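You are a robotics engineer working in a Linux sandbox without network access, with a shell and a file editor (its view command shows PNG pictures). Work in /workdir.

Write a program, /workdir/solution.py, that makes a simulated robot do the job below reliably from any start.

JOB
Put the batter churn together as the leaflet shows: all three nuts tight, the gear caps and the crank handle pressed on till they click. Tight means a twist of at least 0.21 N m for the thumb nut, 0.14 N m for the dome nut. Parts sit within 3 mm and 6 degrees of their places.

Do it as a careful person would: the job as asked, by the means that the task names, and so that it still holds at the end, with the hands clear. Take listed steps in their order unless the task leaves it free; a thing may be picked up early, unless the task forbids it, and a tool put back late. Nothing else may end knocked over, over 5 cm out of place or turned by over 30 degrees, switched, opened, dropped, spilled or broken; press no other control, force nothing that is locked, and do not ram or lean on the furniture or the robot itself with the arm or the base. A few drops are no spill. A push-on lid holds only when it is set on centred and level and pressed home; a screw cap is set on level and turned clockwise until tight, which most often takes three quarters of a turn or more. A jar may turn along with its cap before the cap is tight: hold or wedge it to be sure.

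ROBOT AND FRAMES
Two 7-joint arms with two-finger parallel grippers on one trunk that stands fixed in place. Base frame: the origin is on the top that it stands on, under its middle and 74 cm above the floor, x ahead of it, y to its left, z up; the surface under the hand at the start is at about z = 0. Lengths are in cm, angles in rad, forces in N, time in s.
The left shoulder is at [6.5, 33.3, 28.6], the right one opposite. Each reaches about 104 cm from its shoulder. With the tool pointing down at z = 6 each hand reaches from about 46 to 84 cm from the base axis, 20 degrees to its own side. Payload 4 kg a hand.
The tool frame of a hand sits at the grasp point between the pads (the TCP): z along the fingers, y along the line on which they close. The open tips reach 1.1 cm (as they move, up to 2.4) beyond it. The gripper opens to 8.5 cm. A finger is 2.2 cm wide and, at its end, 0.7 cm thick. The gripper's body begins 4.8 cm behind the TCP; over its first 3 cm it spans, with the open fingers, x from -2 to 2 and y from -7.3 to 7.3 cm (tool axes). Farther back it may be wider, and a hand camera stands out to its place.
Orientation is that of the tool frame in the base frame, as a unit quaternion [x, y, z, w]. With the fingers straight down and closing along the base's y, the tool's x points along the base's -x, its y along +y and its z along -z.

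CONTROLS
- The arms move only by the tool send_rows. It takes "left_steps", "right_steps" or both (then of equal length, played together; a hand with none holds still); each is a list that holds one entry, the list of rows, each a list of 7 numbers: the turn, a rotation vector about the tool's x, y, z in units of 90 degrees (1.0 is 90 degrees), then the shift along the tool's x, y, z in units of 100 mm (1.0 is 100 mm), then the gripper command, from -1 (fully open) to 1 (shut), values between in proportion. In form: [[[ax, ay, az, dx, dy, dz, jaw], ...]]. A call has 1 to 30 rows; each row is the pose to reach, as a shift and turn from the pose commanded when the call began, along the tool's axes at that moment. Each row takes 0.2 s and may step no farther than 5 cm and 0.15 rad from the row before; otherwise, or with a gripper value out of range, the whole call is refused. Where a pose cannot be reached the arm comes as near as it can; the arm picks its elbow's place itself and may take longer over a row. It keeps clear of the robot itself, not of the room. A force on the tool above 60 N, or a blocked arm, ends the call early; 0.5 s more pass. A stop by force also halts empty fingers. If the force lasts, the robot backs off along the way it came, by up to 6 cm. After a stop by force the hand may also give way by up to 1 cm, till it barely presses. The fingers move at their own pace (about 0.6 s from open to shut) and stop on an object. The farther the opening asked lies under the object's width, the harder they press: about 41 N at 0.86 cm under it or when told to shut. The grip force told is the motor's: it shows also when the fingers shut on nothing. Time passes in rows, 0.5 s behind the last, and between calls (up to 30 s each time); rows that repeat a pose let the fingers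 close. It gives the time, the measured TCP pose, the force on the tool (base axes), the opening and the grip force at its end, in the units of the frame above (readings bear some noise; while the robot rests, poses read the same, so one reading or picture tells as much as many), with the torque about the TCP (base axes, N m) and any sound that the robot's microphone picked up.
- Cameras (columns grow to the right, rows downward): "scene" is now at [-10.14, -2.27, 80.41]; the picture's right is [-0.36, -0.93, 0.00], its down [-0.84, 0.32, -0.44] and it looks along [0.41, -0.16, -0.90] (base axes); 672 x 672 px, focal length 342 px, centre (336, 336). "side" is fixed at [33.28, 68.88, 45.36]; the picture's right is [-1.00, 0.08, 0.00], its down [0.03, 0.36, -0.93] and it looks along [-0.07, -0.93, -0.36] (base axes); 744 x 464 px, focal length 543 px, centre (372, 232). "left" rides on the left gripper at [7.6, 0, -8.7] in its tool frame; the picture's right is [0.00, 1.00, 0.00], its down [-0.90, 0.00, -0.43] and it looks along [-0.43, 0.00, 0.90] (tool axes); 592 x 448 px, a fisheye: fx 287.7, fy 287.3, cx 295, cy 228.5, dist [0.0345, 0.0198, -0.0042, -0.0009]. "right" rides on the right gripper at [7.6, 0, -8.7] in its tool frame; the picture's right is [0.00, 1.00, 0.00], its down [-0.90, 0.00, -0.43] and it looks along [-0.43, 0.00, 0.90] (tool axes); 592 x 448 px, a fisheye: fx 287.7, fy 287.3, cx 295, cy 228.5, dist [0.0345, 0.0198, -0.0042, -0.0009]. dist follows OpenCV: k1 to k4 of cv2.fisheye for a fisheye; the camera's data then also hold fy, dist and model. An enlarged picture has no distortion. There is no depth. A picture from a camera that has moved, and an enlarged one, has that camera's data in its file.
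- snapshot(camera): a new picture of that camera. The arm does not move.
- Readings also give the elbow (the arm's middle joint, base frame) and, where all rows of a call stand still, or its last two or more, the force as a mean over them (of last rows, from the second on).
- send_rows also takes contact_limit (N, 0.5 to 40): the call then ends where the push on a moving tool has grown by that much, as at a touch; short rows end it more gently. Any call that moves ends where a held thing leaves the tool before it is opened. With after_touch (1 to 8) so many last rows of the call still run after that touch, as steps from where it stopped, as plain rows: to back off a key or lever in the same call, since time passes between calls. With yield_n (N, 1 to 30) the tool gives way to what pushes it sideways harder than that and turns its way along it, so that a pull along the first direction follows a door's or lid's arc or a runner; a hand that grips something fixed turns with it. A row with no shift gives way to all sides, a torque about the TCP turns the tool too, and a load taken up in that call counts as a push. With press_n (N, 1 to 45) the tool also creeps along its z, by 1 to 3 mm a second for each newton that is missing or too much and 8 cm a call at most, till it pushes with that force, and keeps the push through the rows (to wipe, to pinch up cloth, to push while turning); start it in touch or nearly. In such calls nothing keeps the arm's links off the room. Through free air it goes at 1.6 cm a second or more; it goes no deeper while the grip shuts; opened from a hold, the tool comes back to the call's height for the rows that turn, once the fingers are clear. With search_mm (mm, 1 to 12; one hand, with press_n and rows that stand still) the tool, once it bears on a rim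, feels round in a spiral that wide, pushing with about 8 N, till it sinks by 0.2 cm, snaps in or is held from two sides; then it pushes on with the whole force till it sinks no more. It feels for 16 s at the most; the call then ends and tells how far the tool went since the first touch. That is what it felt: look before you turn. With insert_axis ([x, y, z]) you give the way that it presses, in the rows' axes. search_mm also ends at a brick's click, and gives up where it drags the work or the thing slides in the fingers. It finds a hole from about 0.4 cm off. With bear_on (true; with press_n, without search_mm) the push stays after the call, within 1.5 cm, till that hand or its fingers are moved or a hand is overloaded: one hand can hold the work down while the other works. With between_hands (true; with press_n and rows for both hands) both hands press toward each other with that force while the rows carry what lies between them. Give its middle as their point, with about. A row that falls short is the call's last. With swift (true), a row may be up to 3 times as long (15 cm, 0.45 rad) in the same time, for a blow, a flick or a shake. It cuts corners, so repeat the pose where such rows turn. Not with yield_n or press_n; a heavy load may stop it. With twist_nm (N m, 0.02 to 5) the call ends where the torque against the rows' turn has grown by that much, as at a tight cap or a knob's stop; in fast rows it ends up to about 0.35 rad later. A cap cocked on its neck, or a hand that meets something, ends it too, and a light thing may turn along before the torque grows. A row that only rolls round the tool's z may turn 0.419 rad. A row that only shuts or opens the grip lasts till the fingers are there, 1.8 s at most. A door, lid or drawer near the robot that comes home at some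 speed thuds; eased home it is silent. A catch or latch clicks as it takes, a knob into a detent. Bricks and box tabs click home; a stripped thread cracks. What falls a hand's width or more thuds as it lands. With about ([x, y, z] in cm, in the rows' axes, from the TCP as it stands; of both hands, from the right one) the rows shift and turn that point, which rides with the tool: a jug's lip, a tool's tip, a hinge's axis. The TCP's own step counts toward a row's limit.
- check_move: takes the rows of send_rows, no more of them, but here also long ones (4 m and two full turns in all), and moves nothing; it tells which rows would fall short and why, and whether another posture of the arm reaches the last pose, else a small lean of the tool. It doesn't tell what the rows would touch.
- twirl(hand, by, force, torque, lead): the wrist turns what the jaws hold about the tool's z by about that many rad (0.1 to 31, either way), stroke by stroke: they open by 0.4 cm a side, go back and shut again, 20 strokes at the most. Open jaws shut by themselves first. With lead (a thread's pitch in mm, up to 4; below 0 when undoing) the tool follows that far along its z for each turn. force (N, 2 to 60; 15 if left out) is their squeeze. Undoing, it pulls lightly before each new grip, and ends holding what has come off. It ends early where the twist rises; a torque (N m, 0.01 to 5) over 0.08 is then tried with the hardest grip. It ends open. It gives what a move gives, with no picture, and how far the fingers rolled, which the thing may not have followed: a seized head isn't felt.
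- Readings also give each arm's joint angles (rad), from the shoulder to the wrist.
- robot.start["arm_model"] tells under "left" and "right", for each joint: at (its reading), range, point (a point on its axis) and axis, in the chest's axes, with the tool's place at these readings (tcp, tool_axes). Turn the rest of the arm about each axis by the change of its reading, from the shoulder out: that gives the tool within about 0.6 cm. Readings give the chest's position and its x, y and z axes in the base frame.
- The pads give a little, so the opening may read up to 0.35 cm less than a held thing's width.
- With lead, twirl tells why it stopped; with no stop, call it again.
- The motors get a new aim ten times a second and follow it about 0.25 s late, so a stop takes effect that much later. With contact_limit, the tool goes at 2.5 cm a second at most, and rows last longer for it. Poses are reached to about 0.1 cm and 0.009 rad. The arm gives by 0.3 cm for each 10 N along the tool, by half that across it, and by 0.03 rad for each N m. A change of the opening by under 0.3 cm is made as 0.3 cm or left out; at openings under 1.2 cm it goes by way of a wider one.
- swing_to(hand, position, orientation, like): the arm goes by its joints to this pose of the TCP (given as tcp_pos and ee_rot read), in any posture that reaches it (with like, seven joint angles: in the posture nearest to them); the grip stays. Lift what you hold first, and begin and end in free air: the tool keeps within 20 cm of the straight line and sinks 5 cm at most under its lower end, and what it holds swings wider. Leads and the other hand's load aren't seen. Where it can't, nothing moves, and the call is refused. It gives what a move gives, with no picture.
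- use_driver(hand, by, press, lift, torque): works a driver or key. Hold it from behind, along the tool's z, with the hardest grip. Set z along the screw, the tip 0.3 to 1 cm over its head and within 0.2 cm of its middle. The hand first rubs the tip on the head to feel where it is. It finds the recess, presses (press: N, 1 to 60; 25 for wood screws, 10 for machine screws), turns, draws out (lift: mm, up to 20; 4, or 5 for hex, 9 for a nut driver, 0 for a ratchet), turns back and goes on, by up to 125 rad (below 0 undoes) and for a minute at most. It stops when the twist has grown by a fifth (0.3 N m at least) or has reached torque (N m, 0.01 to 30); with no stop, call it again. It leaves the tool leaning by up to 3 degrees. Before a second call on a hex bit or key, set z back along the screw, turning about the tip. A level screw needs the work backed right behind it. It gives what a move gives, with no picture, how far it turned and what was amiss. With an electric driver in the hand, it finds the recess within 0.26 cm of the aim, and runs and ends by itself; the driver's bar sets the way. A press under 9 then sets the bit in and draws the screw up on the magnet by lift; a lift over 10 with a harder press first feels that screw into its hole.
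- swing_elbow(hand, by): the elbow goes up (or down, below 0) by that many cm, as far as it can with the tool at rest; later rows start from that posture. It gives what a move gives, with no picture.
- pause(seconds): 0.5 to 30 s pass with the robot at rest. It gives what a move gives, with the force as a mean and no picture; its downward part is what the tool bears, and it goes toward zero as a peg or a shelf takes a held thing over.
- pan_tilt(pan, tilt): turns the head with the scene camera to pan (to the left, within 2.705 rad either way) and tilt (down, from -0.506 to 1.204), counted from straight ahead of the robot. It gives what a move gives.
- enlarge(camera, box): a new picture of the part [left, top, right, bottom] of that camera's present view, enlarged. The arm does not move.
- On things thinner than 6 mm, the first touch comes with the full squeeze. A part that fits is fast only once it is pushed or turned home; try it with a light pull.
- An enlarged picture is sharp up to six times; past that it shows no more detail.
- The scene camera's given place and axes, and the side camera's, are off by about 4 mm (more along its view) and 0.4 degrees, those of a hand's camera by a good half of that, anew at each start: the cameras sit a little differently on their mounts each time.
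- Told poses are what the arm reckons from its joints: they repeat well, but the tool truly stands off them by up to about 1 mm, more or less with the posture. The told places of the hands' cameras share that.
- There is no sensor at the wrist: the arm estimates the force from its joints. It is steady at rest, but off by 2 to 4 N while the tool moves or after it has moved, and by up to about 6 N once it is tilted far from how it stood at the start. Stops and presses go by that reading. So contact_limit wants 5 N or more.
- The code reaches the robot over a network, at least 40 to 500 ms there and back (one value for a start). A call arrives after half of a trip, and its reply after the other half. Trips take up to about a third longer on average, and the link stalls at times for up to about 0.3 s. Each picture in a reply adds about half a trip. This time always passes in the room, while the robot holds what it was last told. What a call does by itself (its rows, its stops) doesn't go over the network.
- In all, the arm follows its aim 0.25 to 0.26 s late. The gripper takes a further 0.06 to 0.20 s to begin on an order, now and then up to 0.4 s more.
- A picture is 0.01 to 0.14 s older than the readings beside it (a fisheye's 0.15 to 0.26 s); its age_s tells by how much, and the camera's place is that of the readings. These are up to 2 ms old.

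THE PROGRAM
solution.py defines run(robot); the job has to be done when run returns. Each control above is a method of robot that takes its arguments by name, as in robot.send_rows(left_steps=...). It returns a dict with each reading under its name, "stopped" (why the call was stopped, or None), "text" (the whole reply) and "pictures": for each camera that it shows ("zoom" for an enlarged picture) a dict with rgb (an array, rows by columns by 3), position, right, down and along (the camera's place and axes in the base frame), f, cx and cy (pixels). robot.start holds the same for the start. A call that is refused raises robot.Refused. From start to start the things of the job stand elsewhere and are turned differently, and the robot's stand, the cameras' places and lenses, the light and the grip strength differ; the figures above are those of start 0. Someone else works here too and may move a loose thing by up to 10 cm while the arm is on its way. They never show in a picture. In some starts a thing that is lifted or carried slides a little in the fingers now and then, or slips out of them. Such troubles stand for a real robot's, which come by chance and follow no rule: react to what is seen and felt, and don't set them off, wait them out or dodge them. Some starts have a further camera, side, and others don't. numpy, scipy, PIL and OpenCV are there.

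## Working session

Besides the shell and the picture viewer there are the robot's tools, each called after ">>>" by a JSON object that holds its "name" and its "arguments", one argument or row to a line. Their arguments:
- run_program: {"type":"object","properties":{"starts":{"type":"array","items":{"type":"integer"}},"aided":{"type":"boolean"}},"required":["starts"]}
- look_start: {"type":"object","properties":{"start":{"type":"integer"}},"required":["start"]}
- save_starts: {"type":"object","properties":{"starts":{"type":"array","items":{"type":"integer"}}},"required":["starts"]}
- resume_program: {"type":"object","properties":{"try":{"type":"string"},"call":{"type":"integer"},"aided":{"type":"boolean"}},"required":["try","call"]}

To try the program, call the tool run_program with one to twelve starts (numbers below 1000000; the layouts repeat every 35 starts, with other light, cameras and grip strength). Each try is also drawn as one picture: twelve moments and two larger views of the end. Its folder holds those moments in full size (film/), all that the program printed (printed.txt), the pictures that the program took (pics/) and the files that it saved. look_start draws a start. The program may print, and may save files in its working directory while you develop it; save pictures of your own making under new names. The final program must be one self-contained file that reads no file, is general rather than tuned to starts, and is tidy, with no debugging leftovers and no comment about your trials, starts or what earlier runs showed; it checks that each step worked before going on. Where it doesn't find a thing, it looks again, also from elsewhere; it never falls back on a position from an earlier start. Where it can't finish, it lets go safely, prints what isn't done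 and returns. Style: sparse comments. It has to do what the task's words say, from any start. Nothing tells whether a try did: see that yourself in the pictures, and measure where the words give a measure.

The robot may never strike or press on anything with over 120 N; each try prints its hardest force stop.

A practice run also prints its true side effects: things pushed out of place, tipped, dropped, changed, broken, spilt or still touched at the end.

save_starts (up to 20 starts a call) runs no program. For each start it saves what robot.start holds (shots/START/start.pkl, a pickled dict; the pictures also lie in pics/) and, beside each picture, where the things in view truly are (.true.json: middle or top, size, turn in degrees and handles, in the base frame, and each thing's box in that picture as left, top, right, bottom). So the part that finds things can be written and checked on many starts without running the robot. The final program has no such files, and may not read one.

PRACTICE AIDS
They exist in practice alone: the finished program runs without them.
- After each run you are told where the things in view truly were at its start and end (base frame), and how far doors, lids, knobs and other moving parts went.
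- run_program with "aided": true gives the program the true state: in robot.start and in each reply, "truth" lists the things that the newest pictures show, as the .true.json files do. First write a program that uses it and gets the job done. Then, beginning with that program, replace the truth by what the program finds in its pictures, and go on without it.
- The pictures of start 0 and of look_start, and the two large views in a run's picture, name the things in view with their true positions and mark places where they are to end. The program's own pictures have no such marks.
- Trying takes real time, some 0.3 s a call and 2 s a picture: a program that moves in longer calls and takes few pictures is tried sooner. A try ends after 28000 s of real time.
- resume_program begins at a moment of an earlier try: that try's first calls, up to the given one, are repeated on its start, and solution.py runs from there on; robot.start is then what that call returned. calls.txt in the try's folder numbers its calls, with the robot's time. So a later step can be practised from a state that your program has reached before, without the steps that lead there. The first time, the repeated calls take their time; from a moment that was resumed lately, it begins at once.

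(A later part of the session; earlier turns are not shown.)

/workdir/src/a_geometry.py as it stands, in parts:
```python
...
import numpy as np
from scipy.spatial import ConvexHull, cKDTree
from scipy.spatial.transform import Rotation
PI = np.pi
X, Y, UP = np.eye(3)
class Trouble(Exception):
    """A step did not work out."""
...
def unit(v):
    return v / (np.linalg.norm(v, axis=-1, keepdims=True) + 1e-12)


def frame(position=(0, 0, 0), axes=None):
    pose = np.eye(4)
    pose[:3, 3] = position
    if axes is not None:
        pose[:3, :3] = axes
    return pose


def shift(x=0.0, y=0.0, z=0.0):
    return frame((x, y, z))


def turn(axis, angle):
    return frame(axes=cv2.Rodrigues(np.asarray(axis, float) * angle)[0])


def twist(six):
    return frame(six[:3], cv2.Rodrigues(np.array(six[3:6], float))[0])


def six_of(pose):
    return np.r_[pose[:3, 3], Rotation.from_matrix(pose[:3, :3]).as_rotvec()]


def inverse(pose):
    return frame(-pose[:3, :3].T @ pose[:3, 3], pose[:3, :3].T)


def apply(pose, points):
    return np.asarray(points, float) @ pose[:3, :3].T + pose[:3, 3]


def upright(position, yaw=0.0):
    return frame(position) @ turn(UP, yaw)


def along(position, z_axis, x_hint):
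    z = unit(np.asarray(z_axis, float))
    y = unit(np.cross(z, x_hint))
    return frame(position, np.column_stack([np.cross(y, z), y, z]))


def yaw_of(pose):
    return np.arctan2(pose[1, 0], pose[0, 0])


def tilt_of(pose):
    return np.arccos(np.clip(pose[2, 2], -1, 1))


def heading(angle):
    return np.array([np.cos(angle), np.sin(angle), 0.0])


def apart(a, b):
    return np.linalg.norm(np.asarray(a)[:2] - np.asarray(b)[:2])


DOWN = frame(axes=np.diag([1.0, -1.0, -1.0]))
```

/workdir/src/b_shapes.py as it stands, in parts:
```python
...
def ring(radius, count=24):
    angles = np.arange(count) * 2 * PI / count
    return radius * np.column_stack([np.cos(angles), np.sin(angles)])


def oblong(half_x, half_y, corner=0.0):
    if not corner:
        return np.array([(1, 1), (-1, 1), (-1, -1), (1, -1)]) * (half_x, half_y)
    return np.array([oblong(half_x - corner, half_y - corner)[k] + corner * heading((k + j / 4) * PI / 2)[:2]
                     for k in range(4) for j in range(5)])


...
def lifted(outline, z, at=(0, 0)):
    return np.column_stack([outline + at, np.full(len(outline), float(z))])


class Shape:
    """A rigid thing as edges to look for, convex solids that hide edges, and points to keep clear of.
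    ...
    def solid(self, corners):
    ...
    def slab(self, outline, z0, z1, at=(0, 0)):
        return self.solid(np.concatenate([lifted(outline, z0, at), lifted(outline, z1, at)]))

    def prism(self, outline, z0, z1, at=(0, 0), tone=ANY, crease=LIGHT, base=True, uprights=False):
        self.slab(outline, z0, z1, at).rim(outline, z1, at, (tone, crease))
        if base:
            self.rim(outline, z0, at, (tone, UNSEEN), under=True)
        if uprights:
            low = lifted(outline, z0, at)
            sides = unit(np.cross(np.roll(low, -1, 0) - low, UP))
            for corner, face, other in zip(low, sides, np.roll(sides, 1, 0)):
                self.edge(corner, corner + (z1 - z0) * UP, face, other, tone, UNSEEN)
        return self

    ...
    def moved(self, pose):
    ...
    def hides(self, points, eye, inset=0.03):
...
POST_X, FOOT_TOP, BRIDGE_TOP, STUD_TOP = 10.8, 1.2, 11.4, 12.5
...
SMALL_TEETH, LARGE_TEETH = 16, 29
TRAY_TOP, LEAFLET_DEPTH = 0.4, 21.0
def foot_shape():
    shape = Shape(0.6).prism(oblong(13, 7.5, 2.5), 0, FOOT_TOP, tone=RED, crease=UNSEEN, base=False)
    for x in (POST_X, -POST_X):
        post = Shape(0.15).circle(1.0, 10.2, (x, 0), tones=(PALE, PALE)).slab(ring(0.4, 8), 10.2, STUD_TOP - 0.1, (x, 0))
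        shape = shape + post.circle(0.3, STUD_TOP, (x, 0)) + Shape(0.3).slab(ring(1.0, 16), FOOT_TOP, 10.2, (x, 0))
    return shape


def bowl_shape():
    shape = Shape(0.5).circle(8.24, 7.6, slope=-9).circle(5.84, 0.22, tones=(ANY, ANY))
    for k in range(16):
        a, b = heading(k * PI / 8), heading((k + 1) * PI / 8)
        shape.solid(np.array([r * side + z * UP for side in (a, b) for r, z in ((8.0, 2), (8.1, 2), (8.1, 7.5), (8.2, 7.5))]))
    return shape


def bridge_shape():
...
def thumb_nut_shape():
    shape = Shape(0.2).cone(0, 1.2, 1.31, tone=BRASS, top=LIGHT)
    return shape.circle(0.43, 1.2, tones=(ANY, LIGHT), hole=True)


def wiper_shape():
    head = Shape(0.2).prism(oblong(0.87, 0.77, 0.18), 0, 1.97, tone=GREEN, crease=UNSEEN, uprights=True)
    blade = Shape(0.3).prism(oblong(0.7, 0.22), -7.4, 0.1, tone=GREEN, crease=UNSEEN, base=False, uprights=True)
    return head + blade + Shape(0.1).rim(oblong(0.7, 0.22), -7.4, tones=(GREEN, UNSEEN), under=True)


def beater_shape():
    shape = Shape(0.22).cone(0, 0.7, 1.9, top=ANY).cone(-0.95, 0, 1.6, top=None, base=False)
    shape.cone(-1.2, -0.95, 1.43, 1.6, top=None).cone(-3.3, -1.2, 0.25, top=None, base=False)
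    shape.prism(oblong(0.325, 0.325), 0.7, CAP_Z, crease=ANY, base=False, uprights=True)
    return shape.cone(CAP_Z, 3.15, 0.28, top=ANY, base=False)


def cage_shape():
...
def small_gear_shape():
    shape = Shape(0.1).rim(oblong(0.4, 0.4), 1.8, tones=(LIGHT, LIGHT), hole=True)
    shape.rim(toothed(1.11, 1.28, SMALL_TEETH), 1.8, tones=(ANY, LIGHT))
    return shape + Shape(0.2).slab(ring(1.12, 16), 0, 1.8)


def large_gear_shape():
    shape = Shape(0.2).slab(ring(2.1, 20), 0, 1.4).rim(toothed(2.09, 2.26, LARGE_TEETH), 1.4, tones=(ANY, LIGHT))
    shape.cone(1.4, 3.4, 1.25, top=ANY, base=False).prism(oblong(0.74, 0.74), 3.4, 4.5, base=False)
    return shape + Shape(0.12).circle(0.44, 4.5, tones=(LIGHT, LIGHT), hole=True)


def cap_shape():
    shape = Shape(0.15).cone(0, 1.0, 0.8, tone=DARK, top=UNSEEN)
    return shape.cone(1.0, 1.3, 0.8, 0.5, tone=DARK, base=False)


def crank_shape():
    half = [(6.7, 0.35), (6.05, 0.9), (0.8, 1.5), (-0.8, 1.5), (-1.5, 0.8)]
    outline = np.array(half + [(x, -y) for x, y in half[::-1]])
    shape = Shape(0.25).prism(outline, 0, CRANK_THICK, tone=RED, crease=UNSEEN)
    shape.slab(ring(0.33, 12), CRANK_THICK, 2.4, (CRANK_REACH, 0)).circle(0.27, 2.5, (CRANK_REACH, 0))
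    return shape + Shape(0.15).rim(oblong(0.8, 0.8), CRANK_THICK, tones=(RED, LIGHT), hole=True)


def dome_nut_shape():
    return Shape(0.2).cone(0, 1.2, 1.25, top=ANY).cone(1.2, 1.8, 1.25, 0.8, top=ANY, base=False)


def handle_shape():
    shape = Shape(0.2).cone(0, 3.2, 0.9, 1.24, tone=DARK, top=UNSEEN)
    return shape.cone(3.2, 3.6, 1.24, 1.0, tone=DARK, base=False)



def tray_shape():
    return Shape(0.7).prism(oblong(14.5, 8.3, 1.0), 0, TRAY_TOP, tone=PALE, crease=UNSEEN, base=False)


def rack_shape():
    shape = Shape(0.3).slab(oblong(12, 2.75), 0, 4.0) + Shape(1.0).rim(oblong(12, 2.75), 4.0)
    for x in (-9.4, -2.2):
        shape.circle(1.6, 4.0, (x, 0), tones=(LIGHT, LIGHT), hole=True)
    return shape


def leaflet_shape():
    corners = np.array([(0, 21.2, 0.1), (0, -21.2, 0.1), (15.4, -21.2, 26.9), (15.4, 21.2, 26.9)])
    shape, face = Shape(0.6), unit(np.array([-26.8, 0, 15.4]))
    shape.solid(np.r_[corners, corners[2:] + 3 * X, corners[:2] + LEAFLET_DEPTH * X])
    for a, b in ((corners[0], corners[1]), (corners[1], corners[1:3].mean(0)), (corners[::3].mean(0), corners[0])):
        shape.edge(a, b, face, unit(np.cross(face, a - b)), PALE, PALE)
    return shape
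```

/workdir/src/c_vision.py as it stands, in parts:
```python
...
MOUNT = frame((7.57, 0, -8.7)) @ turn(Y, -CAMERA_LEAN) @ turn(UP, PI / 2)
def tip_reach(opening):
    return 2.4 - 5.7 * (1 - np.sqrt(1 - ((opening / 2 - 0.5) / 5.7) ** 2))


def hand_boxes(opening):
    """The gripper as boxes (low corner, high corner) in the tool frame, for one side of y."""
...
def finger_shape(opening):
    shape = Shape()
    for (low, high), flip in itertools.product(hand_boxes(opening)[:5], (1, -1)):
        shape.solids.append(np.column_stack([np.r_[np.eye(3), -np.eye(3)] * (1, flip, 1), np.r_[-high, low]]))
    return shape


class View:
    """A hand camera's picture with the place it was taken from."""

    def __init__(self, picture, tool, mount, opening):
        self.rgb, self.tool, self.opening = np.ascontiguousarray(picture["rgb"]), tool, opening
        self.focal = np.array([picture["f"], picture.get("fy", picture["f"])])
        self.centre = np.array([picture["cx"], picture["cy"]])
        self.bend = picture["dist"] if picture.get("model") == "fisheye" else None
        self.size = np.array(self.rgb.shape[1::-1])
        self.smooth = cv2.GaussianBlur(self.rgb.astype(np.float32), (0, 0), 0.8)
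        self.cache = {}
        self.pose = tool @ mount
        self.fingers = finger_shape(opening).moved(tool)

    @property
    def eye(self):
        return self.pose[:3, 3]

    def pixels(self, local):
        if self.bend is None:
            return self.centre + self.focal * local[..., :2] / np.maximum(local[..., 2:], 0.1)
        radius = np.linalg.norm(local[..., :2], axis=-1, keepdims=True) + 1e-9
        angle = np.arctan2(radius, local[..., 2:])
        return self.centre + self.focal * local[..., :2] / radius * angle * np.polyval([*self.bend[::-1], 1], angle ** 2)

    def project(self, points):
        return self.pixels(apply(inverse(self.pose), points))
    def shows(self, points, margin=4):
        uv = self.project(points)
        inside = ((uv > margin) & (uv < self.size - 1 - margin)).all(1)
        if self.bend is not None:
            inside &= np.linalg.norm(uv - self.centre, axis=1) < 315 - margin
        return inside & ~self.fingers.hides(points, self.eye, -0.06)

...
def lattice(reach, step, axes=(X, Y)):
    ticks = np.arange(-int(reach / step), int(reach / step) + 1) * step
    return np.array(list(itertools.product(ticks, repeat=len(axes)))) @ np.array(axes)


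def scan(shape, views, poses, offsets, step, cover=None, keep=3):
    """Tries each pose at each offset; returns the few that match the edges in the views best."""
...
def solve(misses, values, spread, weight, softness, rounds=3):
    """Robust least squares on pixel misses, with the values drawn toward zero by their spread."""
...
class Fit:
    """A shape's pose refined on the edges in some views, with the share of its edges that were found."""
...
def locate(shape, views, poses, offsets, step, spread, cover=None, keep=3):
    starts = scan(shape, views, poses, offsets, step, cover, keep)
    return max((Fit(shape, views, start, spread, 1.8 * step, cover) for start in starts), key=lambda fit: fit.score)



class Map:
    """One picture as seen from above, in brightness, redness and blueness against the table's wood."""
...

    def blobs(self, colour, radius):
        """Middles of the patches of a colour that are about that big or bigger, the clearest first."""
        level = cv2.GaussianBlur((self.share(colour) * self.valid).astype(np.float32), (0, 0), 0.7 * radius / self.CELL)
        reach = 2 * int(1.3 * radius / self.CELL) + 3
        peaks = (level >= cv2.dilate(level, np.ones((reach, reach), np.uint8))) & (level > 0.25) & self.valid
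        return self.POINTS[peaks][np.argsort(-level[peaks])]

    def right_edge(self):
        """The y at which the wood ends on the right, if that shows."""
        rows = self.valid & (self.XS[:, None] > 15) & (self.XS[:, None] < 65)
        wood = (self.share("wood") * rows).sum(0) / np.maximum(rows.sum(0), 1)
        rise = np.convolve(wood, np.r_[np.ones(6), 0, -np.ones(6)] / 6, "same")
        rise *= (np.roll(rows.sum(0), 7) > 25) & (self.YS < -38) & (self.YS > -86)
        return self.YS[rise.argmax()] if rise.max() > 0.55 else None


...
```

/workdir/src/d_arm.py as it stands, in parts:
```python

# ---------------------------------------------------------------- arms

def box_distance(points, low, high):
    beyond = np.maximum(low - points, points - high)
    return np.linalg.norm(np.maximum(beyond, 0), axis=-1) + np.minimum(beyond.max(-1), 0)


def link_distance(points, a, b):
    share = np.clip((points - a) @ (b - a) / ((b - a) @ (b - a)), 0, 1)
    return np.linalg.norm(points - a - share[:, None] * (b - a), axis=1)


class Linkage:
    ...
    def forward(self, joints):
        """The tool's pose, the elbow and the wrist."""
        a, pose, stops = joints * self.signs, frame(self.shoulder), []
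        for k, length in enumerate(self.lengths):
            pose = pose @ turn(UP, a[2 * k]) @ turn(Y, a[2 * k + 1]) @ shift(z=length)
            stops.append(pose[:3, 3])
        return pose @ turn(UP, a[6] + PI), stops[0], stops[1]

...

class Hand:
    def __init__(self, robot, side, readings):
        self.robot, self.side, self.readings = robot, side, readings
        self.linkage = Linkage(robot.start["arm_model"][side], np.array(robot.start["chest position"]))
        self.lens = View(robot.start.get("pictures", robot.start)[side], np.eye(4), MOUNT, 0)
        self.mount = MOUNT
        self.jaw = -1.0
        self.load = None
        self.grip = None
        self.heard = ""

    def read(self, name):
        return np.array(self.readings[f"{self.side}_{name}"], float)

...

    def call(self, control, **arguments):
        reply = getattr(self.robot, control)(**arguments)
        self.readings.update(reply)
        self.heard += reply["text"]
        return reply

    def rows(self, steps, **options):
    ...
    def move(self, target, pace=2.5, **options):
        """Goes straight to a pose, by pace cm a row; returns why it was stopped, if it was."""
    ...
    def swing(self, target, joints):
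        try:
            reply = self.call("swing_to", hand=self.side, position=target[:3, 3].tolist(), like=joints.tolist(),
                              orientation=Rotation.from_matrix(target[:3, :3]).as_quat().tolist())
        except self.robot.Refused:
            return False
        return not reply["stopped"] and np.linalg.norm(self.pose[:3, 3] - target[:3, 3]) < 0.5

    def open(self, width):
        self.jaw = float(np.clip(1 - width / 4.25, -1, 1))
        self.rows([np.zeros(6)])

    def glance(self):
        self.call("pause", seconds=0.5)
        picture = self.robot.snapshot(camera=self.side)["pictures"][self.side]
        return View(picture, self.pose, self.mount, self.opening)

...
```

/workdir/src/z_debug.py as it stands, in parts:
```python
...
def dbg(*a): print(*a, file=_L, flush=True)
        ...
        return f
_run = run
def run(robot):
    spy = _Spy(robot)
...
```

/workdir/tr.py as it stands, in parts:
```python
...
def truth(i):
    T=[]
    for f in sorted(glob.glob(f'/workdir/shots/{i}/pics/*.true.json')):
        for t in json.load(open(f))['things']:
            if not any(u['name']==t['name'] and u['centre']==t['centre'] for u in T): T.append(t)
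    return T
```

View /workdir/pics/m.png

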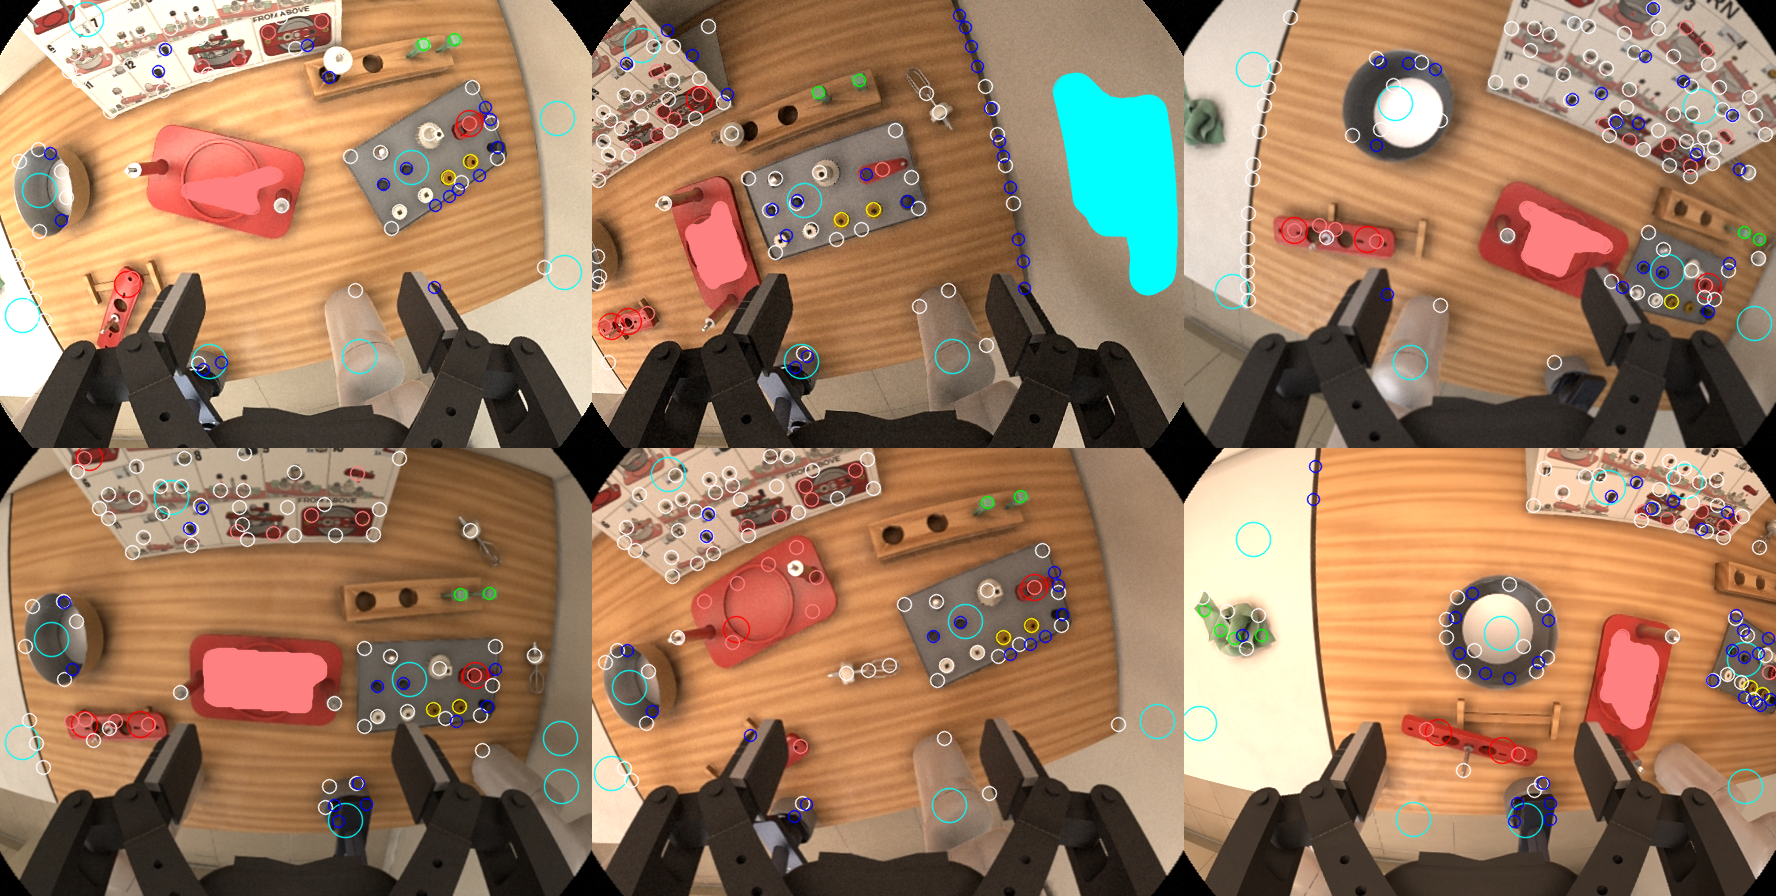

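```bash
cd /workdir && python - <<'E'
p='src/c_vision.py'; s=open(p).read()
a=s.index("    def blobs(self"); b=s.index("    def right_edge")
s=s[:a]+'''    def patches(self, colour, half_x, half_y, free):
        """Poses of the patches of a colour and size that stand out in the free cells, the clearest first."""
        skip = 3 if half_x > 5 else 1
        share = np.where(self.valid & free, self.share(colour), 0.2 * ~self.valid)[::skip, ::skip].astype(np.float32)
        band, cell = min(half_y, 2.0), self.CELL * skip
        spots = lattice(np.hypot(half_x, half_y) + band, cell)
        yaws = [0.0] if half_x == half_y else np.arange(0, PI, PI / 24)
        levels = []
        for yaw in yaws:
            beyond = np.linalg.norm(np.maximum(abs(apply(turn(UP, -yaw), spots)[:, :2]) - (half_x - band, half_y - band), 0), axis=1)
            inside, around = beyond < band, (beyond > 1.2 * band) & (beyond < 2 * band)
            kernel = inside / inside.sum() - 0.8 * around / around.sum()
            levels.append(cv2.filter2D(share, -1, kernel.reshape(round(len(spots) ** 0.5), -1)))
        level, reach = np.max(levels, 0), 2 * int(1.5 * half_y / cell) + 3
        peaks = (level >= cv2.dilate(level, np.ones((reach, reach), np.uint8))) & (level > 0.3)
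        found = zip(level[peaks], self.POINTS[::skip, ::skip][peaks], np.argmax(levels, 0)[peaks])
        return [upright(point, yaws[k]) for _, point, k in sorted(found, key=lambda patch: -patch[0])]

'''+s[b:]
s=s.replace("def __init__(self, picture, tool, mount, opening):","def __init__(self, picture, tool, mount, opening, arms=None):")
s=s.replace("        self.fingers = finger_shape(opening).moved(tool)\n","        self.screen = finger_shape(opening).moved(tool) + (arms or Shape())\n")
s=s.replace("return inside & ~self.fingers.hides(points, self.eye, -0.06)","inside[inside] = ~self.screen.hides(points[inside], self.eye, -0.06)\n        return inside")
open(p,'w').write(s)

p='src/b_shapes.py'; s=open(p).read()
s=s.replace('''    def prism(self''','''    def tube(self, a, b, radius):
        length = np.linalg.norm(np.subtract(b, a))
        rings = [lifted(ring(share * radius, 10), z) for share, z in
                 ((0.6, -0.9 * radius), (1.03, -0.3 * radius), (1.03, length + 0.3 * radius), (0.6, length + 0.9 * radius))]
        return self.solid(apply(along(a, np.subtract(b, a), (1, 0.3, 0.1)), np.concatenate(rings)))

    def prism(self''')
s+='''

def mast_shape():
    shape = Shape(0.8).slab(ring(5.8, 12), 0, 9).slab(oblong(8, 2.8), 8.5, 12.5)
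    return shape.tube((-0.6, 0, 13), (-16.5, 0, 73), 2.5).tube((-16, 0, 77), (-13, 0, 85), 8)
'''
open(p,'w').write(s)

p='src/d_arm.py'; s=open(p).read()
s=s.replace('''

class Hand:
    def __init__(self, robot, side, readings):
        self.robot, self.side, self.readings = robot, side, readings
''','''
    def shape(self, joints, count=5):
        """The first links of the arm; the fifth is the gripper."""
        shape = Shape(0.8)
        for link in self.links(joints)[:count]:
            shape.tube(*link)
        if count == 5:
            shape = shape + Shape(0.8).slab(oblong(8, 7.3), -16, 2.4, (2, 0)).moved(self.forward(joints)[0])
        return shape


class Hand:
    def __init__(self, robot, side, readings):
        self.robot, self.side, self.readings = robot, side, readings
        self.other = None
''')
s=s.replace('''        self.lens = View(robot.start.get("pictures", robot.start)[side], np.eye(4), MOUNT, 0)
''','''        self.lens = View(robot.start["pictures"][side], np.eye(4), MOUNT, 0)
''')
a=s.index("    def glance(self):")
s=s[:a]+'''    def rest(self):
        if not self.still:
            self.call("pause", seconds=0.5)
            self.still = True

    def glance(self):
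        self.rest()
        picture = self.robot.snapshot(camera=self.side)["pictures"][self.side]
        arms = self.linkage.shape(self.joints, 2) + self.other.linkage.shape(self.other.joints) + MAST
        return View(picture, self.pose, self.mount, self.opening, arms)

    def look(self, point, radius):
        """A picture of that much round a point, enlarged as far as it goes."""
        self.rest()
        local = apply(inverse(self.pose @ self.mount), point)
        half = max(48, self.lens.focal[0] * np.arctan(radius / np.linalg.norm(local)))
        if half > 165:
            return self.glance()
        middle = np.clip(self.lens.pixels(local), half, self.lens.size - half)
        box = [int(edge) for edge in (*(middle - half), *(middle + half))]
        picture = self.robot.enlarge(camera=self.side, box=box)["pictures"]["zoom"]
        return View(picture, self.pose, self.mount, self.opening)
'''
s=s.replace('''        self.heard = ""
''','''        self.heard = ""
        self.still = False
''',1)
s=s.replace('''        self.heard += reply["text"]
''','''        self.heard += reply["text"]
        self.still = False
''')
s=s.replace("# ---------------------------------------------------------------- arms\n","# ---------------------------------------------------------------- arms\n\nMAST = mast_shape()\n\n")
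open(p,'w').write(s)
E
cat > src/e_world.py <<'E'


# ---------------------------------------------------------------- things

FLAT = (0.5, 0.5, 0.1, 0.004, 0.004, 0.2)
LOOSE = (0.5, 0.5, 0.5, 0.2, 0.2, 0.2)
UPRIGHT_LEANS = (0, 0.15, 0.3, 0.45, 0.6, -0.2, -0.4)


def pinch(width, lowest, lean=0.0):
    """The tool's pose on an upright part, closing along y, with the pads ending at a height."""
    side = 1 if lean >= 0 else -1
    return (shift(-side * (1.1 - 1.15 * abs(lean)), 0, lowest) @ DOWN @ turn(Y, lean)
            @ shift(side * 1.1, 0, -tip_reach(width)))


def turns(count, period=2 * PI):
    return [turn(UP, k * period / count) for k in range(count)]


class Kind:
    """What a thing looks like and how it is held.

    patch: its colour, the middle of that colour and the patch's half sizes. folds: its symmetry about z, 0 if round.
    spots: (x, y, z, radius) of what is worth a close look. hold: the width between the pads and their lowest z.
    """

    def __init__(self, name, shape, patch, folds=0, count=1, spots=None, hold=None, leans=UPRIGHT_LEANS,
                 sides=(np.eye(4),), twins=(), rests=(np.eye(4),), outline=None, spread=FLAT):
        self.name, self.shape, self.folds, self.count, self.twins = name, shape, folds, count, twins
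        self.colour, self.mark, self.size = patch[0], np.array(patch[1], float), patch[2:]
        self.rests, self.outline, self.spread = rests, outline or shape, spread
        low, high = shape.cloud.min(0), shape.cloud.max(0)
        self.top, self.middle = high[2], (low + high) / 2
        self.radius = np.linalg.norm(shape.cloud - self.middle, axis=1).max()
        self.spots = np.array(spots or [(*self.middle, self.radius + 0.8)], float)
        self.width, self.lowest = hold or (0, 0)
        self.leans, self.sides = leans, sides
        self.symmetries = turns(folds or 24)


def tipped(tilt, height):
    return shift(z=height) @ turn(Y, tilt)


FOOT = Kind("foot", foot_shape(), ("red", (0, 0, 1.2), 13, 7.5), 2, spots=[(x, 0, 11.3, 2.2) for x in (POST_X, -POST_X)])
TRAY = Kind("tray", tray_shape(), ("grey", (0, 0, 0.4), 14.5, 8.3), 2)
RACK = Kind("rack", rack_shape(), ("wood", (0, 0, 4), 12, 2.7), 1)
LEAFLET = Kind("leaflet", leaflet_shape(), ("grey", (0, 0, 0), 15, 21), 1)
BOWL = Kind("bowl", bowl_shape(), ("grey", (0, 0, 5), 8, 7.9), hold=(0.2, 5.2), sides=(shift(y=8.14),))
BRIDGE = Kind("bridge", bridge_shape(), ("red", (0, 0, 0), 12.5, 2.7), 2, hold=(0.8, 2.4), sides=turns(12, PI),
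              spots=[(9.2, 0, 0, 4.2), (-9.2, 0, 0, 4.2), (0, 0, 2.5, 5.5)], spread=LOOSE,
              rests=[shift(z=z) @ turn(X, roll) for z, roll in ((1.2, 0), (3, 0), (3, 0.3), (3, -0.3), (3, 0.55), (3, -0.55))])
THUMB_NUT = Kind("thumb nut", thumb_nut_shape(), ("brass", (0, 0, 0.9), 1.3, 1.3), count=2, hold=(2.62, 0.2))
WIPER = Kind("wiper", wiper_shape(), ("green", (0, 0, 1.2), 1.1, 1.1), 2, 2, hold=(1.56, 0.25), rests=[shift(z=8.0)],
             spread=(0.5, 0.5, 0.2, 0.03, 0.03, 0.2))
BEATER = Kind("beater", beater_shape() + cage_shape(), ("white", (0, 0, -0.1), 1.4, 1.4), 4, 2, hold=(0.65, 0.85),
              leans=(0, -0.25, 0.25, -0.5, -0.8, -0.65, -0.95), twins=turns(9, PI / 2), outline=beater_shape(), spread=LOOSE,
              rests=[tipped(1.52, 1.9), tipped(1.2, 4.4), tipped(0.89, 6.6), tipped(0.1, 9.4)])
SMALL_GEAR = Kind("small gear", small_gear_shape(), ("white", (0, 0, 1.6), 1.2, 1.2), 4, 2, hold=(2.35, 0.3),
                  sides=turns(8, PI / 2), twins=turns(4, PI / 2))
CAP = Kind("gear cap", cap_shape(), ("black", (0, 0, 0.7), 0.9, 0.9), count=2, hold=(1.6, 0.2))
LARGE_GEAR = Kind("large gear", large_gear_shape(), ("white", (0, 0, 2), 2.1, 2.1), 4, hold=(1.48, 3.5),
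                  twins=turns(LARGE_TEETH))
CRANK = Kind("crank arm", crank_shape(), ("red", (3, 0, 0.8), 3.8, 1.3), 1, hold=(3.0, 0.15), sides=turns(2))
DOME_NUT = Kind("dome nut", dome_nut_shape(), ("white", (0, 0, 1.4), 1.2, 1.2), hold=(2.5, 0.2))
HANDLE = Kind("crank handle", handle_shape(), ("black", (0, 0, 2), 1.3, 1.3), hold=(2.45, 1.5))
LARGE = (FOOT, TRAY, BRIDGE, BOWL)
SMALL = (WIPER, CRANK, THUMB_NUT, LARGE_GEAR, SMALL_GEAR, HANDLE, CAP, DOME_NUT, BEATER)


class Thing:
    def __init__(self, kind, pose, score=1.0):
        self.kind, self.pose, self.score, self.fitted = kind, pose, score, False

    @property
    def body(self):
        return self.kind.shape.moved(self.pose)

    @property
    def middle(self):
        return apply(self.pose, self.kind.middle)


def recognise(kind, views, poses, reach, step, cover):
    """The best fit of a kind of thing near any of the poses."""
    fit = locate(kind.outline, views, poses, lattice(reach, step), step, kind.spread, cover)
    if kind.twins and fit.score > 0.15:
        twins = scan(kind.shape, views, [fit.pose @ twin for twin in kind.twins], np.zeros((1, 3)), 0.05, cover)
        fit = max((Fit(kind.shape, views, pose, kind.spread, 0.2, cover) for pose in twins), key=lambda fit: fit.score)
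    return fit


class Scene:
    """Where the things and the walls are."""
    SURE, LIKELY = 0.6, 0.36

    def __init__(self):
        self.things = []
        self.right_wall = None

    def all(self, kind):
        return [thing for thing in self.things if thing.kind is kind]

    def one(self, kind):
        return next(iter(self.all(kind)), None)

    def missing(self, kinds=LARGE + SMALL):
        return [kind for kind in kinds if len(self.all(kind)) < kind.count]

    @property
    def walls(self):
        """The x of the far wall, against which the leaflet stands, and the y of the right one."""
        leaflet = self.one(LEAFLET)
        return (leaflet.pose[0, 3] + LEAFLET_DEPTH if leaflet else 66.0), self.right_wall or -42.0

    def floor(self, point):
        tray = self.one(TRAY)
        return TRAY_TOP if tray and (abs(apply(inverse(tray.pose), point)[:2]) < TRAY.size).all() else 0.0

    def cover(self, without=(), near=None):
        things = [thing for thing in self.things if thing not in without and thing.kind is not TRAY]
        if near is not None:
            things = [thing for thing in things if apart(thing.middle, near) < thing.kind.radius + 14]
        cover = Shape()
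        cover.solids = [planes for thing in things for planes in thing.body.solids]
        return cover

    def note(self, kind, fit):
        """Takes in a find, unless better ones already account for its place or its kind."""
        found = Thing(kind, fit.pose, fit.score)
        rivals = [thing for thing in self.things if not thing.fitted and np.linalg.norm(thing.middle - found.middle) < 2.0]
        if not rivals and len(self.all(kind)) >= kind.count:
            rivals = [min(self.all(kind), key=lambda thing: thing.score + thing.fitted)]
        if fit.score > self.LIKELY and all(thing.score < fit.score and not thing.fitted for thing in rivals):
            self.things = [thing for thing in self.things if thing not in rivals]
            if len(self.all(kind)) < kind.count:
                self.things.append(found)

    def unexplained(self, chart):
        """The cells of a map that lie on the table and show no thing already known for sure."""
        far, right = self.walls
        points = chart.POINTS[::2, ::2]
        known = self.cover([thing for thing in self.things if thing.score < self.SURE and thing.kind in SMALL or thing.kind is RACK])
        free = ~known.hides(points.reshape(-1, 3) * (1, 1, 0.6), chart.view.eye, -0.3).reshape(points.shape[:2])
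        free &= (points[..., 0] < far + 3) & (points[..., 1] > (self.right_wall or -88) + 0.5)
        free &= points[..., 1] < (right + 119 if self.right_wall else 88)
        return cv2.resize(free.astype(np.uint8), chart.valid.shape[::-1], interpolation=cv2.INTER_NEAREST) > 0

    def guesses(self, kind, patch, eye):
        """Poses in which a kind of thing would show as this patch."""
        if kind.size[0] > 1.5 * kind.size[1]:
            yaws = [yaw_of(patch) + k * PI + swing for k in range(2 // kind.folds) for swing in (-0.06, 0, 0.06)]
        elif kind is BEATER:
            yaws = np.arange(24) * PI / 12
        else:
            yaws = np.arange(0, 2 * PI / kind.folds, 0.2) if kind.folds else [0.0]
        poses, sight = [], patch[:3, 3] - eye
        for rest, yaw in itertools.product(kind.rests, yaws):
            pose = upright((0, 0, self.floor(patch[:3, 3]) * (kind in SMALL and kind is not WIPER)), yaw) @ rest
            mark = apply(pose, kind.mark)
            poses.append(frame(eye + sight * (mark[2] - eye[2]) / sight[2] - mark) @ pose)
        return poses

    def find_large(self, chart, views):
        self.right_wall = self.right_wall or chart.right_edge()
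        leaflet = self.one(LEAFLET)
        if not leaflet or leaflet.score < self.SURE:
            poses = [upright((51, y, 0), yaw) for y in range(-40, 41, 10) for yaw in (-0.08, -0.04, 0, 0.04, 0.08)]
            fit = locate(LEAFLET.shape, views, poses, lattice(7, 0.7), 0.7, FLAT, keep=5)
            if fit.count > 55:
                self.note(LEAFLET, fit)
        for kind in LARGE:
            for thing in self.all(kind):
                if not thing.fitted and len(views) > 1:
                    fit = recognise(kind, views, [thing.pose], 0.8, 0.4, self.cover([thing]))
                    thing.pose = fit.pose if fit.score > self.LIKELY else thing.pose
            if not self.all(kind):
                for patch in chart.patches(kind.colour, *kind.size, self.unexplained(chart))[:3]:
                    fit = recognise(kind, views, self.guesses(kind, patch, chart.view.eye), 2.5, 0.5, self.cover())
                    dbg('  large', kind.name, patch[:2, 3], round(fit.score, 2), fit.count)
                    if fit.count > 45:
                        self.note(kind, fit)

    def find_small(self, chart, hand):
        view, close_ups = chart.view, []
        for kind in SMALL:
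            if sum(thing.score > self.SURE for thing in self.all(kind)) == kind.count:
                continue
            for patch in chart.patches(kind.colour, *kind.size, self.unexplained(chart))[:kind.count + 5]:
                if np.linalg.norm(patch[:3, 3] - view.eye) > 68:
                    continue
                ball = patch[:3, 3] + kind.radius * np.r_[np.eye(3), -np.eye(3)] * (1, 1, 0)
                close_up = next((other for other in close_ups if other.shows(ball).all()), None)
                if close_up is None:
                    close_up = hand.look(patch[:3, 3], kind.radius + 3)
                    close_ups.append(close_up)
                cover = self.cover([thing for thing in self.things if thing.kind in SMALL], patch[:3, 3])
                fit = recognise(kind, [close_up], self.guesses(kind, patch, view.eye), 1.0, 0.25, cover)
                dbg('  small', kind.name, patch[:2, 3], round(fit.score, 2), fit.count)
                self.note(kind, fit)
                if sum(thing.score > self.SURE for thing in self.all(kind)) == kind.count:
                    break
            if kind is WIPER and not self.one(RACK):
                poses = [upright(wiper.pose[:3, 3] * (1, 1, 0), yaw_of(wiper.pose) + flip + swing) @ shift(-slot)
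                         for wiper in self.all(WIPER) for flip in (0, PI) for swing in (-0.1, 0, 0.1) for slot in (4.85, 10.35)]
                if poses:
                    self.note(RACK, recognise(RACK, [view], poses, 1.0, 0.5, self.cover()))
E
cat > src/f_plan.py <<'E'


# ---------------------------------------------------------------- planning

SHELF_DEPTH, SHELF_LOW, SHELF_HIGH = 25.0, 68.5, 105.0
CORNERS = np.array(list(itertools.product((0, 1), repeat=3)))


def thinned(points, cell):
    return points[np.unique(np.round(points / cell), axis=0, return_index=True)[1]]


class Space:
    """What one arm has to keep clear of."""

    def __init__(self, scene, hand, without=(), other_joints=None):
        self.hand, self.linkage = hand, hand.linkage
        things = [apply(thing.pose, thing.kind.shape.cloud) for thing in scene.things
                  if thing not in without and thing is not hand.load and thing.kind is not TRAY]
        other = hand.other.linkage.shape(hand.other.joints if other_joints is None else other_joints)
        self.things = np.concatenate([np.full((1, 3), 999.0), *things])
        self.bulk = np.concatenate([other.cloud, MAST.cloud])
        self.coarse = np.concatenate([thinned(self.things, 2.0), self.bulk])
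        self.tree = cKDTree(np.concatenate([self.things, self.bulk]))
        self.tray = scene.one(TRAY)
        self.far, self.right = scene.walls

    def to_room(self, points):
        shelf = box_distance(points, np.array([self.far - SHELF_DEPTH, -200, SHELF_LOW]), np.array([200, 200, SHELF_HIGH]))
        return np.min([shelf, self.far - points[:, 0], points[:, 1] - self.right], 0)

    def to_table(self, points):
        heights = points[:, 2]
        if self.tray:
            half = np.array([*TRAY.size, TRAY_TOP])
            heights = np.minimum(heights, box_distance(apply(inverse(self.tray.pose), points), -half, half))
        return heights.min()

    def gap(self, joints, opening, tool=None, load=None):
        """The least room round the hand, the arm and the points of a load; bulky things are given more."""
        links = self.linkage.links(joints)
        tool = self.linkage.forward(joints)[0] if tool is None else tool
        boxes, local = hand_boxes(opening), inverse(tool)
        corners = np.where(CORNERS[:, None], boxes[:, 1], boxes[:, 0]).reshape(-1, 3)
        corners = apply(tool, np.r_[corners, corners * (1, -1, 1)])
        gaps = [self.to_room(corners).min() - 0.7, self.to_table(corners) + 0.3]
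        centre = apply(tool, (1, 0, -7))
        for points, extra in ((self.things, 0), (self.bulk, 1.5)):
            near = apply(local, points[((points - centre) ** 2).sum(1) < 15.5 ** 2])
            if len(near):
                near[:, 1] = abs(near[:, 1])
                gaps.append(box_distance(near[:, None], boxes[:, 0], boxes[:, 1]).min() - extra)
        for a, b, radius in links[1:]:
            line = a + np.linspace(0.15, 1, 8)[:, None] * (b - a)
            gaps += [link_distance(self.coarse, a, b).min() - radius - 1.2, self.to_room(line).min() - radius - 0.8]
        front = np.r_[corners, [links[3][0], links[3][1]]]
        body = np.r_[np.zeros(len(corners)), links[3][2], links[3][2]]
        if load is not None:
            load = apply(tool, load)
            gaps += [self.tree.query(load)[0].min(), self.to_table(load) + 0.3, self.to_room(load).min() - 0.7]
            front, body = np.r_[front, load], np.r_[body, np.zeros(len(load))]
        gaps += [(link_distance(front, a, b) - body).min() - radius - 1.5 for a, b, radius in links[:2]]
        return min(gaps)

    def reach(self, tool, opening, load=None):
        """The joint angles for a tool pose and the room there; no room if it is out of reach."""
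        joints = self.linkage.solve(tool)
        return (None, -9.0) if joints is None else (joints, self.gap(joints, opening, tool, load))

    def straight(self, a, b, opening, load=None):
        way = six_of(inverse(a) @ b)
        count = int(np.linalg.norm(way[:3]) / 1.5) + 2
        return min(self.reach(a @ twist(way * share), opening, load)[1] for share in np.linspace(0, 1, count))

    def passable(self, a, b, opening, load):
        count = int(abs((b - a) * (1.5, 1.5, 1.5, 1.5, 1, 1, 0.4)).max() / 0.06) + 3
        ends = [self.gap(joints, opening, load=load) for joints in (a, b)]
        for k in sorted(range(1, count), key=lambda k: k % 4):
            wanted = min(1.8, ends[0] - 0.15 + 0.25 * (k - 1), ends[1] - 0.15 + 0.25 * (count - 1 - k))
            if self.gap(a + (b - a) * k / count, opening, load=load) < wanted:
                return False
        return True

    def route(self, start, goal, opening, load):
        """Postures that lead from one to another in free air."""
        def raised(joints):
            tool = self.linkage.forward(joints)[0]
            inward = unit((self.linkage.shoulder + 28 * X - tool[:3, 3]) * (1, 1, 0))
            for rise, draw in ((6, 0), (12, 0), (20, 0), (8, 10), (16, 12), (26, 8), (0, 14)):
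                yield frame(min(rise, max(0, 36 - tool[2, 3])) * UP + draw * inward) @ tool

        poses = [*raised(start), *raised(goal)]
        for angle, radius, z in itertools.product((-0.9, -0.45, 0, 0.45, 0.9), (26, 36), (30, 38)):
            yaw = angle - (start[6] + goal[6]) / 2 * self.linkage.signs[6]
            poses.append(upright(self.linkage.shoulder * (1, 1, 0) + radius * heading(angle) + z * UP, yaw) @ DOWN)
        nodes = [start, goal] + [joints for joints, gap in (self.reach(pose, opening, load) for pose in poses) if gap > 1.8]
        cost = np.array([[np.linalg.norm(a - b) + 0.3 for b in nodes] for a in nodes])
        checked = set()
        for _ in range(150):
            before = dijkstra(cost, indices=1, return_predecessors=True)[1]
            if before[0] < 0:
                break
            path = [0]
            while path[-1] != 1:
                path.append(before[path[-1]])
            for i, j in zip(path, path[1:]):
                if (i, j) not in checked and not self.passable(nodes[i], nodes[j], opening, load):
                    cost[i, j] = cost[j, i] = np.inf
                    break
                checked.add((i, j))
            else:
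                return [nodes[k] for k in path[1:]]
        raise Trouble("there is no free way for the arm")
E
sed -i 's/^from scipy.spatial import ConvexHull, cKDTree/from scipy.sparse.csgraph import dijkstra\nfrom scipy.spatial import ConvexHull, cKDTree/' src/a_geometry.py
cat > src/g_robot.py <<'E'


# ---------------------------------------------------------------- getting about and looking round

class Worker:
    def __init__(self, robot):
        readings = dict(robot.start)
        self.left, self.right = self.hands = [Hand(robot, side, readings) for side in ("left", "right")]
        self.left.other, self.right.other = self.right, self.left
        self.scene = Scene()

    def travel(self, hand, target):
        goal = hand.linkage.solve(target)
        if goal is None:
            raise Trouble("a pose is out of reach")
        for stop in Space(self.scene, hand).route(hand.joints, goal, hand.opening, hand.load_points):
            start = hand.joints
            count = int(abs(stop - start)[0] / 1.1) + 1
            for k in range(1, count + 1):
                joints = start + (stop - start) * k / count
                if not hand.swing(target if stop is goal and k == count else hand.linkage.forward(joints)[0], joints):
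                    raise Trouble("the arm was stopped on its way")

    def parking(self, hand):
        """The pose, as far out as the wall lets it, in which an arm waits."""
        outward = 1 if hand is self.left else -1
        space = Space(self.scene, hand)
        for angle in np.arange(1.2, -0.4, -0.15) * outward:
            pose = upright(hand.linkage.shoulder * (1, 1, 0) + 25 * heading(angle) + 35 * UP, angle) @ DOWN
            corners = apply(pose, [(x, y, -8) for x in (-6, 10) for y in (-7.3, 7.3)])
            if space.to_room(corners).min() > 3:
                break
        return pose

    def park(self, hand):
        pose = self.parking(hand)
        if np.linalg.norm(hand.pose[:3, 3] - pose[:3, 3]) > 2:
            self.travel(hand, pose)

    def draw_back(self):
        """Brings both hands out from under the shelf, without rising."""
        for hand in self.hands:
            if hand.pose[0, 3] > 33:
                hand.move(shift(32 - hand.pose[0, 3]) @ hand.pose)

    def lookouts(self):
        places = [(self.left, 30, 32, 0.2), (self.left, 31, 10, -0.1), (self.right, 30, -30, 0.0), (self.right, 32, -48, -0.3),
                  (self.right, 30, -29, 1.4), (self.right, 44, -30, -0.2), (self.right, 46, -58, 0.3), (self.right, 18, -60, -1.4),
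                  (self.right, 30, -14, 2.4), (self.left, 30, 46, -1.0), (self.left, 30, 12, -2.4), (self.left, 42, 34, 0.5)]
        for hand, x, y, yaw in places:
            for z in (34, 29, 25):
                pose = upright((x, y, z), yaw) @ DOWN @ turn(Y, 0.25)
                if Space(self.scene, hand, other_joints=hand.other.linkage.solve(self.parking(hand.other))).reach(pose, 8.5)[1] > 1:
                    yield hand, pose
                    break

    def explore(self):
        """Looks over the table from one place after another till all things are known."""
        views = []
        for hand, pose in self.lookouts():
            if Space(self.scene, hand).reach(pose, 8.5)[1] < 6:
                self.park(hand.other)
            self.travel(hand, pose)
            views.append(hand.glance())
            chart = Map(views[-1])
            self.scene.find_large(chart, views)
            if self.scene.one(TRAY):
                self.scene.find_small(chart, hand)
            doubtful = [thing for thing in self.scene.things if thing.kind in SMALL and thing.score < Scene.SURE]
            dbg('vantage', len(views), 'missing', [k.name for k in self.scene.missing()], 'doubtful', [t.kind.name for t in doubtful])
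            if self.scene.right_wall and not self.scene.missing() and (not doubtful or len(views) > 4):
                return
E
python - <<'E'
p='/workdir/src/d_arm.py'; s=open(p).read()
s=s.replace('''    def call(self, control''','''    @property
    def load_points(self):
        return None if self.load is None else apply(self.grip, self.load.kind.shape.cloud)

    def call(self, control''')
open(p,'w').write(s)
p='/workdir/src/z_debug.py'; s=open(p).read()
s=s.replace("_run = run\n",'''_TN={'foot':'churn foot','bowl':'steel mixing bowl','bridge':'churn bridge','wiper':'bowl wiper','beater':'wire beater'}
def report(scene, T):
    for t in scene.things:
        c=[u for u in T if u['name']==_TN.get(t.kind.name,t.kind.name)]; e=''
        if c:
            u=min(c,key=lambda u:np.linalg.norm(u['centre']-t.middle)); e=f"err {t.middle-u['centre']} tilt {np.degrees(tilt_of(t.pose)):.0f}/{u['tilt']} yaw {np.degrees(yaw_of(t.pose)):.0f}/{u['yaw']}"
        dbg(' ',t.kind.name,t.middle.round(1),round(t.score,2),e)
    dbg('walls',scene.walls)
_pick=[]
_V=View.__init__
def _vi(s,picture,tool,mount,opening,arms=None):
    _V(s,picture,tool,mount,opening,arms); s.raw=(picture,tool,mount,opening); s.n=len(_pick); _pick.append(1)
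    if _KEEP:
        import os; os.makedirs('v',exist_ok=True)
        p=dict(picture); p['rgb']=cv2.imencode('.jpg',picture['rgb'],[1,95])[1]; pickle.dump((p,tool,mount,opening,arms and arms.solids),open(f'v/{s.n}.pkl','wb'))
View.__init__=_vi
_KEEP=True
_run = run
''')
open(p,'w').write(s)
E
cat > src/x_survey.py <<'E'
def run(robot):
    import os,sys
    w=Worker(robot); w.draw_back(); w.explore()
    sys.path.insert(0,'/workdir'); from tr import truth
    report(w.scene, truth(int(os.getcwd().split('start')[-1])%35))
E
cat > build.sh <<'E'
cd /workdir; cat src/[a-h]_*.py "$@" src/z_debug.py > solution.py; python -c "import ast;ast.parse(open('solution.py').read())"
E
sh build.sh src/x_survey.py; cd /tmp && time python -c "exec(open('/workdir/solution.py').read()); print([(k.name,len(k.shape.cloud),len(k.shape.edges),k.radius.round(1)) for k in LARGE+SMALL+(RACK,LEAFLET)], len(MAST.cloud))"
```

```text
[('foot', 1034, 232, np.float64(15.4)), ('tray', 259, 132, np.float64(16.2)), ('bridge', 288, 360, np.float64(13.1)), ('bowl', 472, 144, np.float64(8.6)), ('wiper', 138, 400, np.float64(4.8)), ('crank arm', 236, 204, np.float64(4.3)), ('thumb nut', 137, 98, np.float64(1.4)), ('large gear', 488, 206, np.float64(3.1)), ('small gear', 143, 96, np.float64(1.4)), ('crank handle', 239, 97, np.float64(2.1)), ('gear cap', 181, 86, np.float64(1.0)), ('dome nut', 212, 103, np.float64(1.5)), ('beater', 476, 204, np.float64(6.0)), ('rack', 1070, 124, np.float64(12.5)), ('leaflet', 2347, 120, np.float64(27.2))] 1165
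real	0m1.038s
user	0m0.947s
sys	0m0.101s
```

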